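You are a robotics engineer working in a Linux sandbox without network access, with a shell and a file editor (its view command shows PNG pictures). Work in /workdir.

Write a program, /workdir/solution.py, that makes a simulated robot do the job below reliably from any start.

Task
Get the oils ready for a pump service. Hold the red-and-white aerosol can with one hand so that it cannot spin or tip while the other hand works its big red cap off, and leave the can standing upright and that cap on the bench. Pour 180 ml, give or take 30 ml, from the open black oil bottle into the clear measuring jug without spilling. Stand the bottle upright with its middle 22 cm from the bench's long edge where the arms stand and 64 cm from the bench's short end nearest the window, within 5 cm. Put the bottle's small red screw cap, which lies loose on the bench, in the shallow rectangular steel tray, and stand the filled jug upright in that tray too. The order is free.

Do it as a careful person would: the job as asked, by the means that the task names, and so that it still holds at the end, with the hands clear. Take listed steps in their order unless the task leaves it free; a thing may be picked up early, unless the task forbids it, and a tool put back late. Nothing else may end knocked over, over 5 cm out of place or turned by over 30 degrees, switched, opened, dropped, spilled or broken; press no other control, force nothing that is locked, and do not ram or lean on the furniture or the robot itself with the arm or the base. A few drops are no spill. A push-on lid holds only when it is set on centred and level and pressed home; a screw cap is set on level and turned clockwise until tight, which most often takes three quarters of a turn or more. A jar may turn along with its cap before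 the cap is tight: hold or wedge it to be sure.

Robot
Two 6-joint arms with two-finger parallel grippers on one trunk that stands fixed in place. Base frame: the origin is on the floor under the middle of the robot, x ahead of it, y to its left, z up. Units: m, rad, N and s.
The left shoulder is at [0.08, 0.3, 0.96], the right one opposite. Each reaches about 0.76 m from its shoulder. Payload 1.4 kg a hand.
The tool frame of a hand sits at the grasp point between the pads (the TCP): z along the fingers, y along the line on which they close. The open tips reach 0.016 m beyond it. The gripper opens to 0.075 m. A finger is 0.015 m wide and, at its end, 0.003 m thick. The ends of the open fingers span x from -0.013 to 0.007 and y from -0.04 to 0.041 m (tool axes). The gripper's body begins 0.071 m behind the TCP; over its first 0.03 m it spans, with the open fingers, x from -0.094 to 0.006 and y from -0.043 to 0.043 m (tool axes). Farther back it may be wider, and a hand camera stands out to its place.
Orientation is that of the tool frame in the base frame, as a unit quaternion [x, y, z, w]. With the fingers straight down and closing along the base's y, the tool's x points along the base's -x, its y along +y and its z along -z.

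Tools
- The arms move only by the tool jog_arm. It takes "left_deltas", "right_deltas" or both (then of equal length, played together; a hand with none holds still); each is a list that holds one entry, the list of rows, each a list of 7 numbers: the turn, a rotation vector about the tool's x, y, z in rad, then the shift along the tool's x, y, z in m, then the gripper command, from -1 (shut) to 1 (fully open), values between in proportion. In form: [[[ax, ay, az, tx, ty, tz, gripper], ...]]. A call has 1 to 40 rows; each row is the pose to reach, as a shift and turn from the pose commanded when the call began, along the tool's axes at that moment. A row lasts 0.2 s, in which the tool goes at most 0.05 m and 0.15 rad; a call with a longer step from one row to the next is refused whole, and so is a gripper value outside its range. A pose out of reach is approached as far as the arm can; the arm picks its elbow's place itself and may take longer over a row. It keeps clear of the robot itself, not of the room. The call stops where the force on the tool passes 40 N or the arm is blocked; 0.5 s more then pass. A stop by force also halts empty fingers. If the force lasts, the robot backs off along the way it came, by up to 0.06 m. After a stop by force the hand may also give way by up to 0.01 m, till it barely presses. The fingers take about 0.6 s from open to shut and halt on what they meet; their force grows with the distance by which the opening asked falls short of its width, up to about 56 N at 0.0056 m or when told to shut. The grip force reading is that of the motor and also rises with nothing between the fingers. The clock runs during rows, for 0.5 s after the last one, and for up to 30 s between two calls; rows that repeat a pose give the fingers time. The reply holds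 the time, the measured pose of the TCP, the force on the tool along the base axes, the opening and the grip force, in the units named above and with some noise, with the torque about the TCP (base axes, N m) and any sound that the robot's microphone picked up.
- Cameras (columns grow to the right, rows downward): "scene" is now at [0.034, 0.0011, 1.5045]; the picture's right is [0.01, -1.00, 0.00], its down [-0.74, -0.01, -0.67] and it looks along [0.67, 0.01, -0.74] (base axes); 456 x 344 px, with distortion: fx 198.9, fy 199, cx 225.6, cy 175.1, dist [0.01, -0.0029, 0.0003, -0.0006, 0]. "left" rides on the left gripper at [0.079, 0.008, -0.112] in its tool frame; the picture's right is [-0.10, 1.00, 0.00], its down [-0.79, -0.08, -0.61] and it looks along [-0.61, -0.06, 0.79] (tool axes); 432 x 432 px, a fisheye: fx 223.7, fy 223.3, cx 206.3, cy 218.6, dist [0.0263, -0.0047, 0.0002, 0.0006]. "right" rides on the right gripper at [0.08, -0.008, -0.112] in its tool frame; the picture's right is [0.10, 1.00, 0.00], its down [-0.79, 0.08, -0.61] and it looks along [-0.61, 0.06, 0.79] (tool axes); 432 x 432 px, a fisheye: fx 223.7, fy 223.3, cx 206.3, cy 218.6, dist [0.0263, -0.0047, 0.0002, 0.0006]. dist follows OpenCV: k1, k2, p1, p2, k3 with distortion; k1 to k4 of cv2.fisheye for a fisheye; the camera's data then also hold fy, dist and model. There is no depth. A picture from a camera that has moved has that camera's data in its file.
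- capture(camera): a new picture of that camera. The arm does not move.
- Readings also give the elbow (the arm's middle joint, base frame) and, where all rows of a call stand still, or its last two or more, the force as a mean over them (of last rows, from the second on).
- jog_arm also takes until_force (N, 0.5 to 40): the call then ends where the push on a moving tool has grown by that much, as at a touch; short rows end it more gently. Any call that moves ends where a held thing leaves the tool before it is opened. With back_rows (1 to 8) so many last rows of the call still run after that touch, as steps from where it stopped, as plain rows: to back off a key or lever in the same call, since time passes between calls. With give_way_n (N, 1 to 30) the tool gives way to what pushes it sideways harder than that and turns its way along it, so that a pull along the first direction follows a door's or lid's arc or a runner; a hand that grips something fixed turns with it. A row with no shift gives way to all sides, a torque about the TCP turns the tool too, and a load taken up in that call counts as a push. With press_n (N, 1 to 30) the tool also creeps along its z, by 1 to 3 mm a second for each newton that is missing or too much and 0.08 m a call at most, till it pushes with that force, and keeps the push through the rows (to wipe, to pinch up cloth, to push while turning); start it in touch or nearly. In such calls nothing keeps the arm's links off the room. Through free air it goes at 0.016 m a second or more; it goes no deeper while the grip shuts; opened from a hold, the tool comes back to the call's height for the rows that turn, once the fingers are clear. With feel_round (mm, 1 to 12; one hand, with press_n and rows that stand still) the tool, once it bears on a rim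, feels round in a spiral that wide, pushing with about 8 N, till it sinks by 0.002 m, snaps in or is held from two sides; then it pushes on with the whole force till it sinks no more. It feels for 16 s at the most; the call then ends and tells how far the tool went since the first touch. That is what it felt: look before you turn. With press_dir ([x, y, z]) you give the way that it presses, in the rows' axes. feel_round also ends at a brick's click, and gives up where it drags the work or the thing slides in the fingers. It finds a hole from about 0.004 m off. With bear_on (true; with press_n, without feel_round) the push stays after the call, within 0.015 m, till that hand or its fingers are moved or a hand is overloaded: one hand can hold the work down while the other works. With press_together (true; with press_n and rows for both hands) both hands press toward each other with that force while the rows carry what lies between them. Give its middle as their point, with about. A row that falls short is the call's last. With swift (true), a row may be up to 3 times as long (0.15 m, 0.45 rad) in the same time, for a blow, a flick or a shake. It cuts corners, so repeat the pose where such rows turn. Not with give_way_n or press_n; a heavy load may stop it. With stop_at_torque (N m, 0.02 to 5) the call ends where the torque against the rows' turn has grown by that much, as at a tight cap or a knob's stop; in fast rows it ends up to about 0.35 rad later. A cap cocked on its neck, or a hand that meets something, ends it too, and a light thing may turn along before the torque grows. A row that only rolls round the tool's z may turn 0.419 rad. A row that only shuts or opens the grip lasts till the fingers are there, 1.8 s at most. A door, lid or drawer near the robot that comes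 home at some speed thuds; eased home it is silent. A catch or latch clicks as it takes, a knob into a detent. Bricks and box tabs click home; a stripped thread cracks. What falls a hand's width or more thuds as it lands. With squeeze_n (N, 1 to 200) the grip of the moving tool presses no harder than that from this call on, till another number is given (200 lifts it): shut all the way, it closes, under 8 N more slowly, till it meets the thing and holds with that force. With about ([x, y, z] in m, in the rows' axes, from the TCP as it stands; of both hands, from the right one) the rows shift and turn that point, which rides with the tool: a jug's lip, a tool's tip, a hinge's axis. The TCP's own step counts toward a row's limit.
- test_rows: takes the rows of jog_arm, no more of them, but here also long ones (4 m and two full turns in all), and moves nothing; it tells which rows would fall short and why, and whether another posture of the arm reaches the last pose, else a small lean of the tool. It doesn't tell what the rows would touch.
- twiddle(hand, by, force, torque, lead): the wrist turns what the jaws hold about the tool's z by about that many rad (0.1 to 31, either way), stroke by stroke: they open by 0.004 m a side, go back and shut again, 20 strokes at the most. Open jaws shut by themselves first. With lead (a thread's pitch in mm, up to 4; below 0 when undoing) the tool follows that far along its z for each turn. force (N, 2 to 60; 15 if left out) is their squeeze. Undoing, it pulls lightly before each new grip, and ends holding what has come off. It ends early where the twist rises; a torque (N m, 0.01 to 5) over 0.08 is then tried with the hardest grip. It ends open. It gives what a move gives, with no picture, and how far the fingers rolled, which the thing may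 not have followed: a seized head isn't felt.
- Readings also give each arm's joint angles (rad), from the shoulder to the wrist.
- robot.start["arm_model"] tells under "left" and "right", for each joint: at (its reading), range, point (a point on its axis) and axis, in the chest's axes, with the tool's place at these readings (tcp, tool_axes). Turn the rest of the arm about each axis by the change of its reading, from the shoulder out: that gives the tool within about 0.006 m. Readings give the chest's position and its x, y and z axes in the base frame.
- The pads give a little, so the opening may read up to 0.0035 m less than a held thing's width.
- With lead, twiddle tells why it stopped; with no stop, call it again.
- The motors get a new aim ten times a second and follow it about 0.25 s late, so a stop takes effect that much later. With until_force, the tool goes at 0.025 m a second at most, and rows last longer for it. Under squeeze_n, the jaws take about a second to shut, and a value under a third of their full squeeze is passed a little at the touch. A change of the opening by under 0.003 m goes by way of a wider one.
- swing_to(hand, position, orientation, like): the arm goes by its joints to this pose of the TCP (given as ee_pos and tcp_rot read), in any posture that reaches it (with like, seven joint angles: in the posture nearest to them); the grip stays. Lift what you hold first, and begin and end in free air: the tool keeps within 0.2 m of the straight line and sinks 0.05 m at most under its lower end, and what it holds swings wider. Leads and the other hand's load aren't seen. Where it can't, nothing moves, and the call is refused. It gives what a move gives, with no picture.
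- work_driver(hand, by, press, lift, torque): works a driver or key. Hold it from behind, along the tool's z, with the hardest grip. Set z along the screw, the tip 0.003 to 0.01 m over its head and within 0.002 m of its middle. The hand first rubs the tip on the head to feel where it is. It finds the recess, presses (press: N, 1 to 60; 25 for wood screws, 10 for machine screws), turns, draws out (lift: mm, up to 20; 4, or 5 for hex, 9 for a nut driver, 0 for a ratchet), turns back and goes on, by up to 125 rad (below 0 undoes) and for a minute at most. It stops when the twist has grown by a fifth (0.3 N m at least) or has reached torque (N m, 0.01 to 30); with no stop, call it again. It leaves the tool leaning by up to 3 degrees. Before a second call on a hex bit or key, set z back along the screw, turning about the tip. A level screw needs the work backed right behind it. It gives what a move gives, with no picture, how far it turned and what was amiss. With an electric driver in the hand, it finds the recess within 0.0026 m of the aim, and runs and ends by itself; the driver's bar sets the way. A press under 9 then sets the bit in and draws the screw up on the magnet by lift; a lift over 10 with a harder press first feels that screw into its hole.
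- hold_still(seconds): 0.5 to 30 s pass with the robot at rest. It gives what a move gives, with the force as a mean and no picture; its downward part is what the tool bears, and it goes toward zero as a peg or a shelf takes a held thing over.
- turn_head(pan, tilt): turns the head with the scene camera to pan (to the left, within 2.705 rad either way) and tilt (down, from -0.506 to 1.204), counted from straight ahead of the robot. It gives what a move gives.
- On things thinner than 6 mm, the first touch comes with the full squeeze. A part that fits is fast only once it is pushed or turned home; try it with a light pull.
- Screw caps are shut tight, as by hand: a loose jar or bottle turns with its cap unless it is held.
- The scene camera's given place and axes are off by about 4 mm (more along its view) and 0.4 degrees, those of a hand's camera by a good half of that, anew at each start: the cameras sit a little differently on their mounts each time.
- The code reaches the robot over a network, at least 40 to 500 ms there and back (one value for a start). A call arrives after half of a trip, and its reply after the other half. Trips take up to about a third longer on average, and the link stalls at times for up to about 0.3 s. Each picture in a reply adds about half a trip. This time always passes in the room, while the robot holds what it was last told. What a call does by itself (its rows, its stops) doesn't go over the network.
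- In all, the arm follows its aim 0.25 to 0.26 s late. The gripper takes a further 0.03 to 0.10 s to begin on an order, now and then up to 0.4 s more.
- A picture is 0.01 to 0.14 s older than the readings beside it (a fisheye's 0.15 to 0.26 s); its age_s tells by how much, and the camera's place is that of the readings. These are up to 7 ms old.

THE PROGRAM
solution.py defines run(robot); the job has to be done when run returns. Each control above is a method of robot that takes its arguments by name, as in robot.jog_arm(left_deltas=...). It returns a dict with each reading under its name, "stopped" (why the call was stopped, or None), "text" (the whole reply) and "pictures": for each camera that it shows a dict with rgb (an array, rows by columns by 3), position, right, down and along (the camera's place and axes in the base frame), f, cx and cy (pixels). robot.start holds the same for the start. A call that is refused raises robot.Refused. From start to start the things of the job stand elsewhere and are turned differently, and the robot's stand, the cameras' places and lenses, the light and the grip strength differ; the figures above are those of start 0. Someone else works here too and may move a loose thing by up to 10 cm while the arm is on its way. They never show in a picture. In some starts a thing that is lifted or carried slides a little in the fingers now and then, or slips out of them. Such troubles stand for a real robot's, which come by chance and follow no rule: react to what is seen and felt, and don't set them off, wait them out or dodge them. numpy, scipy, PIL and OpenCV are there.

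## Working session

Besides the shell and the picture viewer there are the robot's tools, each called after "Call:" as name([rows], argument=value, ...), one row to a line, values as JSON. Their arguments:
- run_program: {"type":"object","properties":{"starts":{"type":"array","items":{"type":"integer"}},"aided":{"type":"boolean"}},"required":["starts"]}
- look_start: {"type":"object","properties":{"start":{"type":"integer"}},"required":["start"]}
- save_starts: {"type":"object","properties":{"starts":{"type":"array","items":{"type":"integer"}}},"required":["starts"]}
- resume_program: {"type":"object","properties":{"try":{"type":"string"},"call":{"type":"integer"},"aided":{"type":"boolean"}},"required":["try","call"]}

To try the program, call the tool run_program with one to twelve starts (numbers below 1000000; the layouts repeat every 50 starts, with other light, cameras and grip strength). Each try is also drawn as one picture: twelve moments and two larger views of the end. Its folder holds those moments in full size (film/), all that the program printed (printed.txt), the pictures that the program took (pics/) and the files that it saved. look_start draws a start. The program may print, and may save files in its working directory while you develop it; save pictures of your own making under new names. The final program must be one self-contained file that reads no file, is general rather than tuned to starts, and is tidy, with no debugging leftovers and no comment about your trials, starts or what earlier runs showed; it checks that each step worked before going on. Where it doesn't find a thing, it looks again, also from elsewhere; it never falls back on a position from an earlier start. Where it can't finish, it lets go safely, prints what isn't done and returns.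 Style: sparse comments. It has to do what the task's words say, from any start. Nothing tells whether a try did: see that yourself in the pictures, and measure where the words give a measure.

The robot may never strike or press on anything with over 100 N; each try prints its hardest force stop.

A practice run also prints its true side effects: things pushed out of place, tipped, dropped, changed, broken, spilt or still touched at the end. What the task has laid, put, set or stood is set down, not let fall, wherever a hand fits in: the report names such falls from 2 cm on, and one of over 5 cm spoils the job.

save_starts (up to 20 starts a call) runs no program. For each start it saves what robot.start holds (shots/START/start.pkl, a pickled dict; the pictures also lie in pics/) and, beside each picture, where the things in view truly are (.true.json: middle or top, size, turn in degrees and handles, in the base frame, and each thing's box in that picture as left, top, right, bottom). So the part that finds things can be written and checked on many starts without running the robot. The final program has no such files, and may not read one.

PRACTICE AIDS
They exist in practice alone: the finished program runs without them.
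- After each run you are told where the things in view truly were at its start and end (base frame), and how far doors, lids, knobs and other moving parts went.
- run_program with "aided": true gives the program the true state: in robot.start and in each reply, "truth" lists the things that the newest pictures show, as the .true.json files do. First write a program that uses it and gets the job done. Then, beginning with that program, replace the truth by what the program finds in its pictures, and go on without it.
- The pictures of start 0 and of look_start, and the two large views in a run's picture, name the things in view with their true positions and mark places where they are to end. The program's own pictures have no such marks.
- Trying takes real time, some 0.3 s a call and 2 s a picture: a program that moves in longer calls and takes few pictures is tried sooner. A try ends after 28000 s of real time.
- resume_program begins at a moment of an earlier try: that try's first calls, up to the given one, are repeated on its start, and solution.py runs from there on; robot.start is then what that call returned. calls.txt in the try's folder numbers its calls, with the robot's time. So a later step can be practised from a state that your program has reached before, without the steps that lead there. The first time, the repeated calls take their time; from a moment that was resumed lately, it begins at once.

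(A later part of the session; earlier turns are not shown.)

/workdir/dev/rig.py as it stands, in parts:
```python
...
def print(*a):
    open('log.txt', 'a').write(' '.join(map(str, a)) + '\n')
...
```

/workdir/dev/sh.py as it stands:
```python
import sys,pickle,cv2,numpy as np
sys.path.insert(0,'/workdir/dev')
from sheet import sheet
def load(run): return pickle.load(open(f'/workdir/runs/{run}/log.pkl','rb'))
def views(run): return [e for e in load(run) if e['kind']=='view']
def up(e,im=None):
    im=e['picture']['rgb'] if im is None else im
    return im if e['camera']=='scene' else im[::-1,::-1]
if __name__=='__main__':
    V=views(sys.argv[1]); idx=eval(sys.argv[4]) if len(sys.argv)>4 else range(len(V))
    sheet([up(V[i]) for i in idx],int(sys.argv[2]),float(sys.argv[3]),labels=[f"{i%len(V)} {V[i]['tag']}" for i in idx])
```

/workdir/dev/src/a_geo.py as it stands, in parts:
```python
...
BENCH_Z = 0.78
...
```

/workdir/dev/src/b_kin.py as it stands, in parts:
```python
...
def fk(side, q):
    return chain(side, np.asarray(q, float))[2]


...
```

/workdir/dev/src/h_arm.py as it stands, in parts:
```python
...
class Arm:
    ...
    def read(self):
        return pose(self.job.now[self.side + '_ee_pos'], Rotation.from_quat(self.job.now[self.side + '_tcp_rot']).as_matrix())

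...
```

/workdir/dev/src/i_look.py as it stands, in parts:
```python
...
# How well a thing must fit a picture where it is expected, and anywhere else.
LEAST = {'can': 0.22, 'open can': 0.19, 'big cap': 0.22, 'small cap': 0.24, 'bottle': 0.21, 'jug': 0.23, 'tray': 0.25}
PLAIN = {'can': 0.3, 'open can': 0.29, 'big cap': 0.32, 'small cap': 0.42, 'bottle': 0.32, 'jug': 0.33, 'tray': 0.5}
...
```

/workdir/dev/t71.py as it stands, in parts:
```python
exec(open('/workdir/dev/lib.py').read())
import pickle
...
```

```bash
cd /workdir; export OMP_NUM_THREADS=1 OPENBLAS_NUM_THREADS=1; cat > dev/slips.py <<'E'
# true height of a held thing in the tool frame, over time
exec(open('/workdir/dev/lib.py').read())
import pickle
HALF = {'can': .081, 'big cap': .023, 'small cap': .011, 'bottle': .1115, 'jug': .0725}
for f in sorted(glob.glob('/workdir/runs/0*/log.pkl')):
    run=f.split('/')[-2]
    if run<sys.argv[1]: continue
    L=pickle.load(open(f,'rb')); last={}; out=[]; t0={}
    for e in L:
        if e['kind']=='move':
            if e['held'] is None: last.pop(e['side'],None); t0.pop(e['side'],None)
            else: t0.setdefault(e['side'],e['clock'])
            continue
        for s,a in e['arms'].items():
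            k=a['held'] and a['held'].replace('open ','')
            if not k or k not in e['seen']: continue
            T=fk(s,a['q']); t=e['seen'][k]; up=(T@a['hold'])[:3,2]
            h=(T[:3,3]-t[:3])@up+HALF[k]
            if s not in last: last[s]=(np.linalg.inv(a['hold'])[2,3],0,0)
            foot=t[2]-HALF[k]-BENCH_Z
            if abs(h-last[s][0])>.011 and t[4]<40: out.append('%s t+%.0f..%.0f grip %.0f->%.0f foot %.0f->%.0f'%(k,last[s][2],e['clock']-t0.get(s,0),1e3*last[s][0],1e3*h,1e3*last[s][1],1e3*foot))
            last[s]=(h,foot,e['clock']-t0.get(s,0))
    print(run,'; '.join(out))
E
python dev/slips.py 014; grep -h -B1 "^STOP.*left the tool" runs/0*/log.txt | grep "~" | cut -c1-120;  grep -l "^STOP.*left the tool" runs/0*/log.txt
```

```text
014_start0 
014_start1 can t+0..1 grip 103->119 foot 0->11
015_start1 
015_start36 can t+2..25 grip 101->168 foot 27->24
015_start52 big cap t+0..242 grip 28->43 foot 0->263; bottle t+63..82 grip 88->103 foot 80->152
016_start36 
016_start55 can t+0..2 grip 103->133 foot 0->1
017_start21 
017_start36 jug t+0..2 grip 128->145 foot 0->11
017_start4 
022_start21 bottle t+35..72 grip 92->106 foot 121->157
022_start36 
022_start4 
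029_start21 can t+0..4 grip 100->137 foot 0->0
029_start34 
029_start4 
029_start63 bottle t+62..78 grip 106->119 foot 83->159
030_start16 
030_start23 bottle t+77..98 grip 86->100 foot 93->162
030_start27 
030_start59 
030_start74 bottle t+0..2 grip 112->124 foot 0->27
030_start81 
030_start88 
030_start9 
   ~ l settle.wait 1289 [391.0 -249.6 859.8] e [-7.0 12.9 -32.9 4.1 1.9 0.0] F (-0.4 1.6 -0.6) w 0.0001 stopped in row 4
   ~ r lift.slide 450.5 [596.3 -98.9 1033.5] e [-10.4 -2.1 -5.1 -1.4 3.9 -0.3] F (1.5 0.8 1.1) w 0 stopped in row 2 (rig
   ~ r pull_cap.slide 283.8 [414.6 50.7 988.5] e [2.3 -6.2 -16.8 -3.0 1.5 -1.1] F (0.1 0.2 0.9) w 0.0001 stopped in row 
   ~ l travel.follow 765.7 [616.6 103.9 1025.4] e [-101.5 178.9 -78.4 4.9 2.5 -40.9] F (-2 0.8 -1.4) w 0.0001 stopped in
   ~ r travel.follow 304.7 [534.2 -296.1 1072.5] e [-3.8 0.2 -21.2 1.0 4.0 -0.1] F (-0.5 -0.5 -0.2) w 0 stopped in row 1
runs/014_start1/log.txt
runs/029_start21/log.txt
runs/030_start23/log.txt
runs/030_start59/log.txt
```

```bash
cd /workdir && wc -l dev/src/* && cat dev/build.sh && ls
```

```text
  100 dev/src/a_geo.py
  100 dev/src/b_kin.py
  109 dev/src/c_things.py
   85 dev/src/d_plan.py
   85 dev/src/e_camera.py
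  128 dev/src/f_reg.py
  277 dev/src/f_see.py
   29 dev/src/g_gauge.py
  134 dev/src/h_arm.py
  331 dev/src/i_look.py
  215 dev/src/j_hand.py
  392 dev/src/k_job.py
   65 dev/src/z_debug.py
 2050 total
#!/bin/bash
cd /workdir
if [ "$1" = final ]; then cat $(ls dev/src/[a-y]_*.py) | grep -v '#D$' > solution.py; else cat dev/src/[a-z]_*.py > solution.py; fi
python -m py_compile solution.py && rm -rf __pycache__
dev
pics
runs
shots
solution.py
start0
v
```

```bash
cd /workdir && cat dev/src/k_job.py
```

```text
# ---------------------------------------------------------------- the job

TARGET_ML = 180
WINDOW = -1.35


class Job(Handler):
    def __init__(self, robot):
        super().__init__(robot)
        self.failures, self.can_home = Counter(), None

    # The can

    def can_places(self):
        spots, distance = spots_round(self.things['can'].at if self.can_home is None else self.can_home, [0.015, 0.03])
        crowding = np.maximum(0.13 - np.linalg.norm(spots - self.goal, axis=1), 0)
        frames, merit = frames_at(spots, -0.3 * distance - 0.6 * crowding, np.array([0, -0.2, 0.2]))
        return frames, merit - merit.max() - 0.02 * np.abs(bearing(frames[:, :3, 0]))

    def meeting(self, holder, puller, grasp):
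        """The holder's pose that lets both hands reach the can; grasp is the puller's pose on the can."""
        sign = 1 if holder.side == 'right' else -1
        x, y, z, azimuth, lean = grid(np.arange(0.26, 0.5, 0.04), [-0.14, -0.08, -0.02, 0.04], np.arange(0.87, 1.08, 0.04),
                                      np.arange(1.3, 2.05, 0.15), [0.15, 0.3, 0.45]).T
        frames = pose(np.c_[x, sign * y, z], turn(2, sign * azimuth) @ turn(1, lean) @ turn(2, -bearing(np.linalg.inv(holder.hold)[:3, 2])))
        held, pulls, axis = frames @ np.linalg.inv(holder.hold), frames @ grasp, frames[:, :3, 2]
        back = frames[:, :3, :3] @ heading(bearing(grasp[:3, 2]))
        holds, pulls = np.stack([held, moved(held, -0.06 * axis)], 1), np.stack([moved(pulls, -0.09 * back), pulls, moved(pulls, 0.1 * axis)], 1)
        easy = (slack(ik(holder.side, holds)).min(1) > 0.15) & (slack(ik(puller.side, pulls)).min(1) > 0.15)
        space = Space(self.standing() + self.clutter)
        score = np.minimum(space.rate(holder.side, holds[easy], holder.hand(), 0.05), space.rate(puller.side, pulls[easy], hand_balls(OPEN), 0.05))
        if score.max() < 0.01:
            raise Cramped('no room for both hands at the can')
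        score -= (0.1 * np.maximum(self.edge + 0.04 - x, 0) + 0.02 * z + 0.005 * lean)[easy]
        note('meet', score.max(), frames[easy][score.argmax(), :3, 3], lean[easy][score.argmax()])  #D
        return held[easy][score.argmax()]

    def sight_cap(self, holder, puller):
        """The held can's frame, with its cap where the other hand's camera sees it; the distance is trusted less than the direction."""
        sight, frame, cues = Sight(self.snap(puller)), holder.pose @ holder.hold, CUES['can'][:1]

        def merit(x, sharp):
            return sight.match(cues, moved(frame, x), sharp)[0] - 0.005 * dot(x, x) / 0.006 ** 2

        shift, ahead = climb(merit, np.zeros(3), [0.006] * 3, 0.006), heading(bearing(puller.aim[:3, 2]))
        note('cap seen', shift, told2(sight, cues, moved(frame, shift[None])))  #D
        if Find(holder.held, *sight.match(cues, moved(frame, shift[None]), 0.001)[:, 0]).quality < LEAST['big cap']:
            raise Trouble('the big cap was not seen on the can')
        return moved(frame, shift - 0.6 * (shift @ ahead) * ahead)

    def pull_cap(self, holder, puller):
        azimuth = bearing(np.linalg.inv(holder.hold)[:3, 2]) + np.pi
        grasp = pose((BIG_CAP_FOOT + 0.028) * UP - 0.007 * heading(azimuth), aimed(azimuth, 0.7))
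        self.travel(holder, self.meeting(holder, puller, grasp))
        holder.settle(0.003)
        self.check_hold(holder, [holder], 0.003)
        can = holder.pose @ holder.hold
        way, axis = 0.09 * can[:3, :3] @ heading(azimuth), can[:3, 2]
        puller.opening = puller.clearance = OPEN
        self.travel(puller, moved(can @ grasp, -way))
        puller.way = way @ puller.aim[:3, :3]
        for back in (0.5, 0):
            puller.settle()
            puller.wait(1)
            puller.slide(moved(self.sight_cap(holder, puller) @ grasp, -back * way))
        puller.settle(0.003, 1)
        self.snap(puller)  #D
        puller.jaws(0.)
        note('closed', 'big cap', puller.width)  #D
        if abs(puller.width - 2 * CAN_R) > 0.005:
            raise Trouble('the fingers missed the big cap')

        def span():
            return (puller.pose - holder.pose)[:3, 3] @ axis

        before, puller.lost, puller.slid = span(), False, 0.
        for arm, pull in itertools.islice(itertools.cycle([(puller, 0.03), (holder, -0.022)]), 8):
            arm.slide(moved(arm.aim, pull * axis), 0.005)
            if span() - before > 0.065:
                break
        if span() - before < 0.05 or abs(puller.width - 2 * CAN_R) > 0.012 or not holder.gripping:
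            raise Trouble('the big cap did not come off')
        holder.held.kind = 'open can'
        puller.held = self.things['big cap'] = Thing('big cap', can[:3, 3])
        puller.hold = np.linalg.inv(moved(grasp, -BIG_CAP_FOOT * UP))
        puller.way = np.array([0.02, 0, -0.07]) @ aimed(0., 0.7)
        self.snap(puller)  #D
        puller.slide(moved(puller.aim, -way), 0.015)

    def put_can_back(self):
        if holder := self.holder('can'):
            self.park(self.other(holder))
            self.place(holder, self.can_places)
            self.park(holder)

    def uncap(self, need):
        can = self.things['can']
        if can.kind == 'can':
            self.put_can_back()
            holder = self.pick(can, can_grips(), ('right', 'left'), need)
            if self.can_home is None:
                self.can_home = can.at.copy()
            self.pull_cap(holder, self.other(holder))
        self.put_can_back()
        if puller := self.holder('big cap'):
            self.place(puller, lambda: self.free_places(self.things['big cap']))
            self.park(puller)

    # The bottle

    def bottle_places(self):
        spots, distance = spots_round(self.goal, [0.013, 0.025])
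        return frames_at(spots, -0.45 * distance, AZIMUTHS)

    def turn_bottle(self, need):
        """Lifts the bottle by its neck and stands it where a hand can take it by its narrow side."""
        bottle, right, grips, necks = self.things['bottle'], self.arms['right'], bottle_grips(), neck_grips()
        spots = np.vstack([spots_round(centre, [0.04, 0.08])[0] for centre in (bottle.at, self.goal)])
        spots = spots[spots[:, 0] > self.edge + 0.08]
        frames, merit = frames_at(spots, -0.08 * np.linalg.norm(spots - bottle.at, axis=1), AZIMUTHS[::2])
        space, paths = self.space(right, bottle), approaches(frames @ grips.poses[1], frames[:, :3, :3] @ grips.ways[1])
        ease = np.minimum(space.rate('right', paths, hand_balls(OPEN)), space.gap(apply(frames, skin('bottle')), 0)) + merit
        best = np.argsort(-ease)[:40]
        options = np.concatenate([frames[best], frames[best] @ pose([0, 0, 0], turn(2, np.pi))]), np.tile(ease[best] - 0.04, 2)
        arm = self.holder('bottle') or self.pick(bottle, necks, ('right',), need, self.usable(bottle, necks, lambda: options, 0.01))
        self.place(arm, lambda: options)

    def take_bottle(self, need):
        bottle, arm = self.things['bottle'], self.holder('bottle')
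        if arm and arm.width > 0.045 and arm.slid < SLIDE:
            return arm
        self.clear_doubts()
        if arm or self.choose_grip(bottle, bottle_grips(), ('right',), need + 0.003) is None:
            self.turn_bottle(need)
        return self.pick(bottle, bottle_grips(), ('right',), need - 0.003)

    def pour_poses(self, arm, azimuth, sense, tilts):
        """Tool poses that tip the held bottle over its broad side, with the mouth above the jug."""
        tool = np.linalg.inv(arm.hold)
        tool = pose([0, 0, 0], turn(2, -np.pi * (tool[0, 2] < 0))) @ tool
        across = sense * heading(azimuth + np.pi / 2)
        upright = np.cos(np.minimum(tilts, np.pi / 2))[:, None]
        mouth = self.things['jug'].at + (JUG_H + 0.075 + 0.165 * upright ** 2) * UP - (0.024 + 0.1 * np.maximum(1 - tilts[:, None] / 0.8, 0)) * across
        R = turn(2, azimuth) @ turn(0, -sense * tilts)
        return pose(mouth - R @ (MOUTH * UP), R) @ tool

    def plan_pour(self, arm, watcher):
        """Which way the bottle is tipped, and from where the other hand's camera watches the level."""
        tilts, jug = np.radians([0, 25, 50, 70, 90, 107]), self.things['jug']
        options = grid(AZIMUTHS - np.pi, [1, -1])
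        paths = np.array([self.pour_poses(arm, azimuth, sense, tilts) for azimuth, sense in options])
        score = Space(self.standing() + self.clutter).rate(arm.side, paths, arm.hand(), 0.02)
        score += Space(self.standing(jug) + self.clutter).rate(arm.side, paths, arm.hand(), 0.05)
        poses, sight = self.vantages(watcher, jug.at + 0.02 * UP, AZIMUTHS, [0.28, 0.32], [0.36, 0.45], 0.33)
        glare = np.exp(-np.square(wrap(bearing(poses[:, :3, 2]) - WINDOW) / 0.5))
        sight -= np.tile([0, 0.004, 0.004, 0.008], len(AZIMUTHS)) + 0.025 * glare
        good = np.argsort(-sight)[:40]
        poses, sight, best = poses[good], sight[good], (0, None)
        for k in np.argsort(-score):
            if score[k] + sight[0] <= best[0]:
                break
            centres, radii = arm_balls(arm.side, ik(arm.side, paths[k]), arm.hand())
            swept = Space([], (centres.reshape(-1, 3), np.tile(radii, len(tilts))))
            watch = np.minimum(sight, swept.rate(watcher.side, poses[:, None], watcher.hand(), 0.05))
            if min(score[k], watch.max()) > 0.005 and score[k] + watch.max() > best[0]:
                best = score[k] + watch.max(), (*options[k], poses[watch.argmax()])
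        note('pour plan', best[0], best[1] and best[1][:2], best[1] and best[1][2][:3, 3], best[1] and bearing(best[1][2][:3, 2]))  #D
        return best[1]

    def shift_jug(self, need):
        """Stands the jug in the open, where both arms reach it."""
        jug, grips, left = self.things['jug'], jug_grips(), self.arms['left']
        spots = self.free_places(jug, left)
        self.pick(jug, grips, ('left',), need, self.usable(jug, grips, lambda: spots, 0.025))
        self.place(left, lambda: self.free_places(jug, left))

    def line_up(self, arm, watcher, need):
        """Brings the bottle beside the jug, above its rim, and the watching hand to its post; gives the way to tip."""
        jug = self.things['jug']
        for glance in GLANCES:
            self.clear_doubts()
            watcher.opening = OPEN
            plan = self.plan_pour(arm, watcher)
            if plan is None:
                self.shift_jug(need)
                continue
            azimuth, sense, post = plan
            ready = self.pour_poses(arm, azimuth, sense, np.zeros(1))[0]
            raised = moved(arm.aim, (ready - arm.aim)[2, 3] * UP)
            self.park(watcher)
            for stop in [raised] * int(slack(ik(arm.side, raised)) > 0) + [ready]:
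                self.travel(arm, stop)
            self.overlook(watcher, jug.middle, bearing(post[:3, 2]) + glance)
            if self.review(watcher, jug):
                self.travel(watcher, post)
                return azimuth, sense
        raise Trouble('the jug is not where it was seen')

    def pour(self, arm, need):
        watcher, jug = self.other(arm), self.things['jug']
        azimuth, sense = self.line_up(arm, watcher, need)
        tilt, levels, feet = 0., [], []

        def tip(end, step):
            nonlocal tilt
            start, tilt = tilt, end
            tilts = np.linspace(start, end, 2 + int(abs(end - start) / step))[1:]
            arm.play(self.pour_poses(arm, azimuth, sense, np.radians(tilts)), self.weight(arm.held))

        def gauge():
            band = oil_band(self.snap(watcher), jug.at, max(jug.oil, 0.002) + 0.009)
            if band:
                feet.append(band[0])
                jug.oil = band[1] - np.median(feet)
            elif jug.oil > 0.012:
                jug.sure = False
                raise Trouble('the jug was lost from sight while pouring')
            levels.append((self.now['clock'], self.poured))
            note('pour', self.now['clock'], tilt, self.poured)  #D

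        def fill():
            del levels[:]
            gauge()
            while True:
                (then, was), (now, level) = levels[-3:][0], levels[-1]
                rate = max(level - was, 0) / max(now - then, 0.1)
                if level + rate * (0.3 + 0.18 * (now - then)) > TARGET_ML - 3 or tilt > 112:
                    return tilt
                wanted = np.clip((TARGET_ML - level) / 4, 7, 18)
                tip(tilt + (np.clip((wanted - rate) / 8, 0, 1) if level else 2 if tilt < 86 else 1), 1.1)
                gauge()

        try:
            arm.settle(0.004, 2)
            for end, step in ((55, 3), (72, 2)):
                self.check_hold(arm, [None, watcher], 0.004)
                tip(end, step)
                arm.settle(0.003, 2)
            self.check_hold(arm, [None, watcher], 0.004)
            tip(76, 2)
            if self.update(self.snap(), jug, 0) == 'moved':
                raise Trouble('the jug was moved')
            for _ in range(3):
                reached = fill()
                tip(74, 5)
                arm.wait(5)
                gauge()
                if self.poured > TARGET_ML - 12 or reached > 112:
                    break
                tip(reached - 2, 2)
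        finally:
            if arm.gripping:
                tip(min(tilt, 70), 6)
                tip(0, 4)
        self.park(watcher)

    def fill_jug(self, need):
        self.pour(self.take_bottle(need), need)
        if self.poured < TARGET_ML - 22:
            raise Trouble('too little oil came out')

    def stand_bottle(self, need):
        bottle, necks = self.things['bottle'], neck_grips()
        arm = self.holder('bottle') or self.pick(bottle, necks, ('right',), need, self.usable(bottle, necks, self.bottle_places, 0.01))
        self.place(arm, self.bottle_places)
        self.park(arm)

    # The tray

    def tray_places(self, along, across):
        spots = apply(self.things['tray'].frame, grid(np.r_[along, np.negative(along)], across, [TRAY_FLOOR]))
        return frames_at(spots, np.zeros(len(spots)), AZIMUTHS)

    def stow(self, name, grips, places, need):
        thing, arm, tray = self.things[name], self.holder(name), self.things['tray']
        if arm is None:
            tray.sure = False
            arm = self.pick(thing, grips, ('left',), need, self.usable(thing, grips, places, 0.025))
        self.place(arm, places)
        thing.sure = False
        self.clear_doubts()

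    def stow_cap(self, need):
        """If the left hand has no room to take the cap even once the bottle is done with, the cap or the jug is moved first."""
        cap, grips, left, right = self.things['small cap'], small_cap_grips(), self.arms['left'], self.arms['right']

        def places():
            return self.tray_places([0.058], [-0.022, 0, 0.022])

        if not self.holder('small cap'):
            self.clear_doubts()
            self.park(right)
            if self.choose_grip(cap, grips, ('left',), need + 0.004, self.usable(cap, grips, places, 0.025)) is None:
                if not self.failures[self.stow_cap]:
                    raise Cramped('no room to take the small cap yet')
                spots = self.free_places(cap, left)
                relay = (cap, grips, ('right',), need, self.usable(cap, grips, lambda: spots, 0.025))
                if self.choose_grip(*relay):
                    self.pick(*relay)
                elif apart(cap.at, self.things['jug'].at) < 0.2:
                    self.shift_jug(need)
        if right.held is cap:
            self.place(right, lambda: self.free_places(cap, left))
            self.park(right)
        self.stow('small cap', grips, places, need)

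    def stow_jug(self, need):
        self.stow('jug', jug_grips(), lambda: self.tray_places([0.02, 0.026], [0]), need)

    # The whole

    def undone(self):
        """The steps that are still open, with their names and the things that they take in hand."""
        things, held = self.things, self.holder
        filled = self.poured >= TARGET_ML - 22
        steps = [(self.stow_cap, 'putting the small cap in the tray', ('small cap',), self.in_tray(things['small cap'], 0.01)),
                 (self.uncap, 'taking the cap off the can', ('can', 'big cap'), things['can'].kind == 'open can'),
                 (self.fill_jug, 'pouring the oil', () if filled else ('bottle',), filled),
                 (self.stand_bottle, 'standing the bottle in its place', ('bottle',), apart(things['bottle'].at, self.goal) < 0.036),
                 (self.stow_jug, 'standing the jug in the tray', ('jug',), self.in_tray(things['jug'], 0.04))]
        return [(step, name, any(map(held, takes))) for step, name, takes, done in steps if not done or any(map(held, takes))]

    def attempt(self, action, *arguments):
        """Runs an action and gives its trouble, if any, once the hands are safe again."""
        try:
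            action(*arguments)
        except (Trouble, self.robot.Refused) as trouble:
            note('TROUBLE', trouble, [f.name for f in traceback.extract_tb(trouble.__traceback__)])  #D
            if action != self.recover:
                any(self.attempt(self.recover) is None for _ in range(3))
            return trouble

    def inspect(self):
        for thing in self.standing():
            thing.sure = False
        self.clear_doubts()

    def work(self):
        """Takes the open steps in turn; one that fails waits for the others and is tried with less clearance."""
        failures, cramped, inspected = self.failures, Counter(), False
        waits = {self.stand_bottle: {self.fill_jug}, self.stow_jug: {self.fill_jug, self.stow_cap}}
        for _ in range(40):
            steps = {step: busy for step, _, busy in self.undone() if failures[step] < 6}
            steps = [(not busy, failures[step], i, step) for i, (step, busy) in enumerate(steps.items())
                     if not waits.get(step, set()) & set(steps) or (busy and step == self.stow_jug)]
            if not steps:
                if inspected:
                    return
                self.attempt(self.inspect)
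                inspected = True
                continue
            step, inspected = min(steps)[-1], False
            self.alarms.clear()
            note('==', step.__name__)  #D
            trouble = self.attempt(step, 0.008 - 0.004 * min(cramped[step], 3))
            failures[step] += trouble is not None
            cramped[step] += isinstance(trouble, Cramped)
            if trouble is None:
                cramped.clear()
            if failures[step] >= 6 and not self.empty_hands():
                return

    def rise(self):
        for arm in self.arms.values():
            arm.follow([fk(arm.side, ik(arm.side, arm.aim) - np.outer(np.linspace(0.05, 0.75, 13), np.eye(6)[1]))])
            self.park(arm)

    def empty_hands(self):
        self.attempt(self.put_can_back)
        for arm in self.arms.values():
            if arm.held is not None:
                self.attempt(self.place, arm, lambda: self.free_places(arm.held))
            self.attempt(self.park, arm)
        return all(arm.held is None for arm in self.arms.values())


def run(robot):
    job = Job(robot)
    trouble = job.attempt(job.rise) or job.attempt(job.survey) and job.attempt(job.survey)
    if trouble:
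        print(f'Nothing is done: {trouble}.')
        return
    job.work()
    job.empty_hands()
    for _, name, _ in job.undone():
        print(f'Not done: {name}.')
    for name, thing in job.things.items():
        if not thing.sure:
            print(f'Not seen standing in its place at the end: the {name}.')
    print(f'The jug holds about {job.poured:.0f} ml.')
```

```bash
cd /workdir && cat dev/src/j_hand.py dev/src/c_things.py
```

```text
# ---------------------------------------------------------------- picking up and setting down

WEIGHT = {'can': 3.4, 'open can': 3.3, 'bottle': 4.6, 'jug': 1.45, 'small cap': 0., 'big cap': 0.}
ML_WEIGHT = 0.0086


def spots_round(centre, radii):
    steps = np.vstack([[0, 0, 0]] + [r * heading(AZIMUTHS[::4]) for r in radii])
    return np.r_[centre[:2], BENCH_Z] + steps, np.linalg.norm(steps, axis=1)


def frames_at(spots, merit, yaws):
    return pose(spots[:, None], turn(2, yaws)).reshape(-1, 4, 4), np.repeat(merit, len(yaws))


def approaches(tools, ways):
    return np.stack([moved(tools, -back * ways) for back in (1, 0.5, 0)] + [moved(tools, 0.04 * UP)], 1)


class Handler(Lookout):
    @property
    def poured(self):
        return millilitres(self.things['jug'].oil) if 'jug' in self.things else 0.

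    def weight(self, thing):
        return WEIGHT[thing.kind] + ML_WEIGHT * self.poured * {'bottle': -1, 'jug': 1}.get(thing.kind, 0)

    def choose_grip(self, thing, grips, sides, need, usable=None, like=None):
        """The best arm and grip with enough clearance; usable tells how well one serves what follows."""
        paths, hand = approaches(thing.frame @ grips.poses, grips.ways @ thing.frame[:3, :3].T), hand_balls(grips.opening)
        scores = np.array([self.space(self.arms[side], thing).rate(side, paths, hand) + grips.merit - 0.01 * i for i, side in enumerate(sides)])
        if like is not None:
            scores -= 0.004 * np.linalg.norm(grips.poses[:, :3, 2] - grips.poses[like, :3, 2], axis=1)
        best = need, None
        for i, k in np.array(np.unravel_index(np.argsort(-scores, None), scores.shape)).T:
            if scores[i, k] <= best[0]:
                break
            score = min(scores[i, k], usable(self.arms[sides[i]], k)) if usable else scores[i, k]
            if score > best[0]:
                best = score, (self.arms[sides[i]], k)
        note('grip', thing.kind, best[0], best[1] and (best[1][0].side, best[1][1]))  #D
        return best[1]

    def pick(self, thing, grips, sides, need, usable=None):
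        for glance in GLANCES:
            self.clear_doubts()
            if not thing.sure:
                break
            choice = self.choose_grip(thing, grips, sides, need, usable)
            if choice is None:
                raise Cramped(f'no room to take the {thing.kind}')
            arm, k = choice
            self.park(self.other(arm))
            arm.opening = arm.clearance = grips.opening
            self.overlook(arm, thing.middle, thing.yaw + bearing(grips.poses[k, :3, 2]) + glance)
            choice = self.review(arm, thing) and self.choose_grip(thing, grips, [arm.side], need - 0.003, usable, k)
            if choice and self.reach(arm, thing, grips, choice[1]) and self.lift(arm, thing, grips, choice[1]):
                return arm
        raise Trouble(f'the {thing.kind} is not where it was seen')

    def reach(self, arm, thing, grips, k):
        """Brings the open fingers round a thing; gives up as soon as something is found to have moved."""
        def stage(back):
            return moved(thing.frame @ grips.poses[k], -back * thing.frame[:3, :3] @ grips.ways[k])

        self.travel(arm, stage(1))
        start = arm.aim
        for back in (0.45, 0):
            if not arm.settle():
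                raise Trouble(f'the hand did not get to the {thing.kind}')
            arm.wait(1)
            if not self.confirm(arm, thing):
                arm.slide(start, 0.012)
                return False
            if back:
                arm.slide(stage(1))
            arm.way = grips.ways[k] @ grips.poses[k, :3, :3]
            arm.slide(stage(back))
        if not arm.settle(0.003, 1):
            thing.sure = False
            raise Trouble(f'the hand met something at the {thing.kind}')
        return True

    def lift(self, arm, thing, grips, k):
        """Shuts the fingers and lifts a little. What slides in them is put down again for a better grip."""
        arm.jaws(0.)
        note('closed', thing.kind, arm.width)  #D
        if abs(arm.width - grips.width) > grips.tolerance:
            thing.sure = False
            raise Trouble(f'the fingers missed the {thing.kind}')
        nominal = np.linalg.inv(grips.poses[k])
        arm.held, arm.lost, arm.slid = thing, False, 0.
        arm.hold = moved(nominal, (np.linalg.inv(arm.pose) @ thing.frame - nominal)[:3, 3] * [1, 0, 1])
        arm.aim = thing.frame @ np.linalg.inv(arm.hold)
        arm.slide(moved(arm.aim, 0.01 * UP), 0.002, load=self.weight(thing))
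        arm.slide(moved(arm.aim, 0.02 * UP))
        arm.settle(0.004, 2)
        seen = self.reseat(arm, [arm], 0.003)
        if arm.slid > 0.01 or (thing.kind == 'can' and not seen):
            self.set_down(arm, thing.frame)
        return arm.held is thing

    def let_go(self, arm):
        arm.held, arm.load = None, 0.
        arm.jaws(arm.clearance)
        way, arm.way = arm.way, None
        arm.aim = moved(arm.aim, np.clip((arm.pose - arm.aim)[2, 3], 0, 0.02) * UP)
        arm.slide(moved(arm.aim, -arm.aim[:3, :3] @ way), 0.012)
        arm.anchor()
        arm.trim = np.zeros(6)

    def place_scores(self, arm, thing, frames, hold, way, opening):
        tools, space = frames @ np.linalg.inv(hold), self.space(arm, thing)
        score = space.rate(arm.side, approaches(tools, tools[:, :3, :3] @ way), hand_balls(opening))
        some = score > -0.02
        score[some] = np.minimum(score[some], 0.16 * score[some].clip(0) + space.gap(apply(frames[some], skin(thing.kind)), 0))
        return score

    def usable(self, thing, grips, options, bonus):
        """A rating of grips by the best place that each lets the thing be set down in."""
        def rate(arm, k):
            T, (frames, merit) = grips.poses[k], options()
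            return (self.place_scores(arm, thing, frames, np.linalg.inv(T), grips.ways[k] @ T[:3, :3], grips.opening) + merit).max() + bonus
        return rate

    def hover(self, arm, goal):
        """Goes to a pose above the place, and tells whether the bench and the held thing are as expected."""
        foot = arm.hold[:3, 3]
        self.travel(arm, goal)
        arm.settle(0.002)
        self.reseat(arm, [arm], 0.004)
        return self.review(arm) and np.linalg.norm(arm.hold[:3, 3] - foot) < 0.012

    def place(self, arm, options):
        """Sets the held thing down on the best of the frames that options gives, with their merits."""
        thing, tray = arm.held, self.things['tray']
        for _ in range(4):
            frames, merit = options()
            score = self.place_scores(arm, thing, frames, arm.hold, arm.way, arm.clearance)
            if score.max() < -0.01:
                raise Cramped(f'no room to set the {thing.kind} down')
            frame = frames[np.where(score >= -0.01, score + merit, -1).argmax()]
            note('place', thing.kind, (score + merit).max(), frame[:3, 3])  #D
            tool = frame @ np.linalg.inv(arm.hold)
            high = moved(tool, min(arm.aim[2, 3] - tool[2, 3], 0.17) * UP)
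            stops = [high] * int(high[2, 3] > tool[2, 3] + 0.1 and self.space(arm).rate(arm.side, high[None, None], arm.hand())[0] > 0.01)
            if all(self.hover(arm, stop) for stop in stops + [moved(tool, 0.04 * UP)]):
                break
            self.clear_doubts()
        else:
            raise Trouble(f'the place for the {thing.kind} could not be made sure of')
        into_tray = self.in_tray(replace(thing, at=frame[:3, 3]))
        if into_tray:
            find = Sight(self.snap(arm)).refine(tray, 0.006, 0.004)
            note('   tray from above', told(find), find.thing.at - tray.at)  #D
            frame = moved(frame, (find.quality > 1.2 * LEAST['tray']) * np.clip(find.thing.at - tray.at, -0.008, 0.008) * [1, 1, 0])
            arm.slide(moved(frame @ np.linalg.inv(arm.hold), 0.035 * UP))
            arm.settle(0.002, 2)
        self.set_down(arm, frame, 0.011 if into_tray else np.inf)

    def set_down(self, arm, frame, most=np.inf):
        """Lowers the held thing onto a frame and lets go once it stands, unless that is more than a given height too high."""
        thing, tool = arm.held, frame @ np.linalg.inv(arm.hold)
        arm.slide(moved(tool, 0.012 * UP))
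        arm.settle(0.002, 2 * (most == np.inf))
        arm.slide(moved(tool, -0.003 * UP), 0.004)
        arm.wait(3, load=0.)
        self.snap(arm)  #D
        # With its load no longer allowed for, the hand sinks below its aim unless the thing stands.
        while (arm.aim - arm.pose)[2, 3] > 0.004 and (tool - arm.aim)[2, 3] < arm.slid + 0.02:
            note('DEEPER')  #D
            arm.slide(moved(arm.aim, -0.008 * UP), 0.004)
        if not -0.008 < (arm.pose - arm.aim)[2, 3] < most:
            arm.slide(moved(tool, 0.045 * UP), 0.004, load=self.weight(thing))
            raise Trouble(f'the {thing.kind} did not come to stand')
        thing.at, thing.yaw, thing.sure = frame[:3, 3].copy(), bearing(frame[:3, 0]), True
        if thing.kind == 'jug':
            self.lean_votes(0.5)
        self.let_go(arm)
        self.snap(arm)  #D

    def free_places(self, thing, taker=None):
        """Bare spots on the bench, out of the way of all that is still to be done, and within reach of an arm that is to take the thing."""
        others = self.standing(thing)
        ys = [other.at[1] for other in others]
        spots = grid(self.edge + np.arange(0.06, 0.3, 0.03), np.arange(min(ys) - 0.1, max(ys) + 0.05, 0.03), [BENCH_Z])
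        room = np.minimum(Space(others + self.clutter).gap(spots[:, None], CAN_R), np.linalg.norm(spots - self.goal, axis=1) - 0.13)
        bench, _ = self.bench_map()
        contrast = cv2.dilate(np.abs(blur(bench, 1) - blur(bench, 12)), cv2.getStructuringElement(cv2.MORPH_ELLIPSE, (41, 41)))
        room -= 0.3 * np.maximum(sample(contrast, ((spots - PLANE[0, 0]) / RES)[:, [1, 0]]) - 0.25, 0)
        room -= np.array([self.in_tray(replace(thing, at=spot)) for spot in spots])
        if taker:
            room -= 2 * np.maximum(np.linalg.norm((spots - BASE[taker.side])[:, :2], axis=1) - 0.55, 0) + 0.7 * np.maximum(spots[:, 1] - 0.1, 0)
        best = np.argsort(-room)[:32]
        return frames_at(spots[best], 0.4 * (np.minimum(room[best], 0.1) - 0.1), AZIMUTHS[::2])

    def recover(self):
        """Takes note of what has slipped out of a hand, and takes the empty hands away."""
        for arm in self.arms.values():
            if arm.held is not None and not arm.gripping:
                thing, frame = arm.held, arm.pose @ arm.hold
                thing.at, thing.yaw, thing.sure = np.r_[frame[:2, 3], BENCH_Z], bearing(frame[:3, 0]), False
                if thing.kind == 'jug':
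                    self.lean_votes(0.1)
                arm.held, arm.load = None, 0.
                arm.resync()
        for arm in self.arms.values():
            if arm.held is None and arm.way is not None:
                self.let_go(arm)
        for arm in self.arms.values():
            if arm.held is None:
                self.park(arm)
            arm.anchor()

# ---------------------------------------------------------------- the things

CAN_R, CAN_TOP, BIG_CAP_FOOT, BIG_CAP_H = 0.033, 0.161, 0.130, 0.046
JUG_H, JUG_FLOOR, JUG_INNER, JUG_WALL, JUG_TAPER = 0.145, 0.0025, 0.0475, 0.002, 0.075
TRAY_X, TRAY_Y, TRAY_H, TRAY_FLOOR = 0.092, 0.065, 0.022, 0.002
MOUTH = 0.218

# Upright blocks with rounded corners: x, y, half length, half width, corner radius, bottom, top.
BLOCKS = {kind: np.array(blocks, float) for kind, blocks in {
    'can': [(0, 0, 0, 0, CAN_R, 0, BIG_CAP_FOOT + BIG_CAP_H)],
    'open can': [(0, 0, 0, 0, CAN_R, 0, CAN_TOP)],
    'big cap': [(0, 0, 0, 0, CAN_R, 0, BIG_CAP_H)],
    'small cap': [(0, 0, 0, 0, 0.02, 0, 0.022)],
    'bottle': [(0, 0, 0.0415, 0.012, 0.017, 0, 0.166), (0, 0, 0.027, 0.006, 0.019, 0.166, 0.19), (0, 0, 0, 0, 0.018, 0.19, 0.223)],
    'jug': [(0, 0, 0, 0, 0.052, 0, 0.035), (0, 0, 0, 0, 0.061, 0.035, JUG_H), (0.08, 0, 0.021, 0.01, 0, 0.03, 0.14), (-0.058, 0, 0, 0, 0.014, 0.125, JUG_H)],
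    'tray': [(x, 0, 0, TRAY_Y, 0.003, 0, TRAY_H) for x in (-TRAY_X, TRAY_X)] + [(0, y, TRAY_X, 0, 0.003, 0, TRAY_H) for y in (-TRAY_Y, TRAY_Y)],
    'clutter': [(1, 0, 1, 2, 0, 0, 0.14)],
}.items()}


def section(half_x, half_y, radius, z, n=24):
    u = heading((np.arange(n) + 0.5) * 2 * np.pi / n)
    return np.sign(u) * [half_x, half_y, 0] + radius * u + z * UP


def skin(kind):
    """Points on the surface of a thing, in its own frame."""
    rings = [section(hx, hy, r, z, 12) + [x, y, 0] for x, y, hx, hy, r, z0, z1 in BLOCKS[kind]
             for z in np.linspace(z0, z1, 2 + int((z1 - z0) / 0.045))]
    sides = [(ring + np.roll(ring, 1, 0))[::3] / 2 for ring in rings]
    return np.vstack(rings + sides + [rings[0] / 2])


@dataclass(eq=False)
class Thing:
    """at is the middle of its foot, oil the depth in it, and sure whether a hand camera has last seen it there."""
    kind: str
    at: np.ndarray
    yaw: float = 0.
    oil: float = 0.
    sure: bool = False

    @property
    def frame(self):
        return pose(self.at, turn(2, self.yaw))

    @property
    def middle(self):
        return self.at + 0.5 * BLOCKS[self.kind][:, 6].max() * UP

    def gap(self, points):
        local, blocks = (points - self.at) @ turn(2, self.yaw), BLOCKS[self.kind]
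        dx, dy = (np.abs(local[..., i, None] - blocks[:, i]) - blocks[:, i + 2] for i in (0, 1))
        flat = np.hypot(np.maximum(dx, 0), np.maximum(dy, 0)) + np.minimum(np.maximum(dx, dy), 0) - blocks[:, 4]
        high = local[..., 2, None] - blocks[:, 6]
        return (np.hypot(np.maximum(flat, 0), np.maximum(high, 0)) + np.minimum(np.maximum(flat, high), 0)).min(-1)


@dataclass
class Grips:
    """Ways to take one kind of thing: tool poses in its frame, and the level or downward ways in to them."""
    poses: np.ndarray
    ways: np.ndarray
    merit: np.ndarray
    opening: float
    width: float
    tolerance: float = 0.005


AZIMUTHS = np.arange(48) * np.pi / 24


def camera_drop(dip):
    return 0.098 * np.cos(dip) - 0.11 * np.sin(dip)


def can_grips():
    azimuth, dip = grid(AZIMUTHS, [0.14, 0.22, 0.3]).T
    p = np.outer(np.maximum(camera_drop(dip) + 0.021, 0.085), UP) - 0.003 * heading(azimuth)
    return Grips(pose(p, aimed(azimuth, dip)), 0.1 * heading(azimuth), -0.04 * dip, OPEN, 0.065)


def bottle_grips():
    azimuth, dip = grid([0, np.pi], [0.15, 0.25, 0.35, 0.45]).T
    p = np.outer(np.maximum(camera_drop(dip) + 0.032, 0.09), UP) - (0.003 + 0.045 * dip[:, None]) * heading(azimuth)
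    return Grips(pose(p, aimed(azimuth, dip)), 0.1 * heading(azimuth), -0.02 * dip, OPEN, 0.057)


def neck_grips():
    azimuth, dip = grid(AZIMUTHS, [0.35, 0.55, 0.75]).T
    return Grips(pose(0.215 * UP - 0.003 * heading(azimuth), aimed(azimuth, dip)), 0.06 * heading(azimuth) - 0.04 * UP, 0 * dip, 0.065, 0.032)


def small_cap_grips():
    azimuth, dip = grid(AZIMUTHS, [0.73, 0.88, 1.05, 1.25]).T
    return Grips(pose(0.02 * UP - 0.005 * heading(azimuth), aimed(azimuth, dip)), 0.015 * heading(azimuth) - 0.07 * UP, 0 * dip, 0.065, 0.0385, 0.0025)


def jug_grips():
    """Pinches on the wall, away from the handle and the spout."""
    azimuth, dip, side = grid(AZIMUTHS[np.abs(np.cos(AZIMUTHS)) > 0.7], [0.5, 0.62, 0.75, 0.95], [-1, 1]).T
    depth = np.minimum(0.006 + 0.016 * dip, 0.018)
    p = (JUG_INNER + JUG_TAPER * (JUG_H - 0.018)) * heading(azimuth + side * np.pi / 2) + np.outer(JUG_H - depth, UP)
    p += (0.5 * (depth + 0.007 / np.cos(dip)) / np.tan(dip) - 0.007)[:, None] * heading(azimuth)
    R = turn(2, azimuth) @ turn(0, -side * JUG_TAPER) @ aimed(0., dip)
    merit = -0.02 * np.sin(azimuth) ** 2 - 0.05 * np.maximum(0.75 - dip, 0)
    return Grips(pose(p, R), np.outer(np.ones_like(dip), -0.065 * UP), merit, 0.04, 0.0055, 0.0045)
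```

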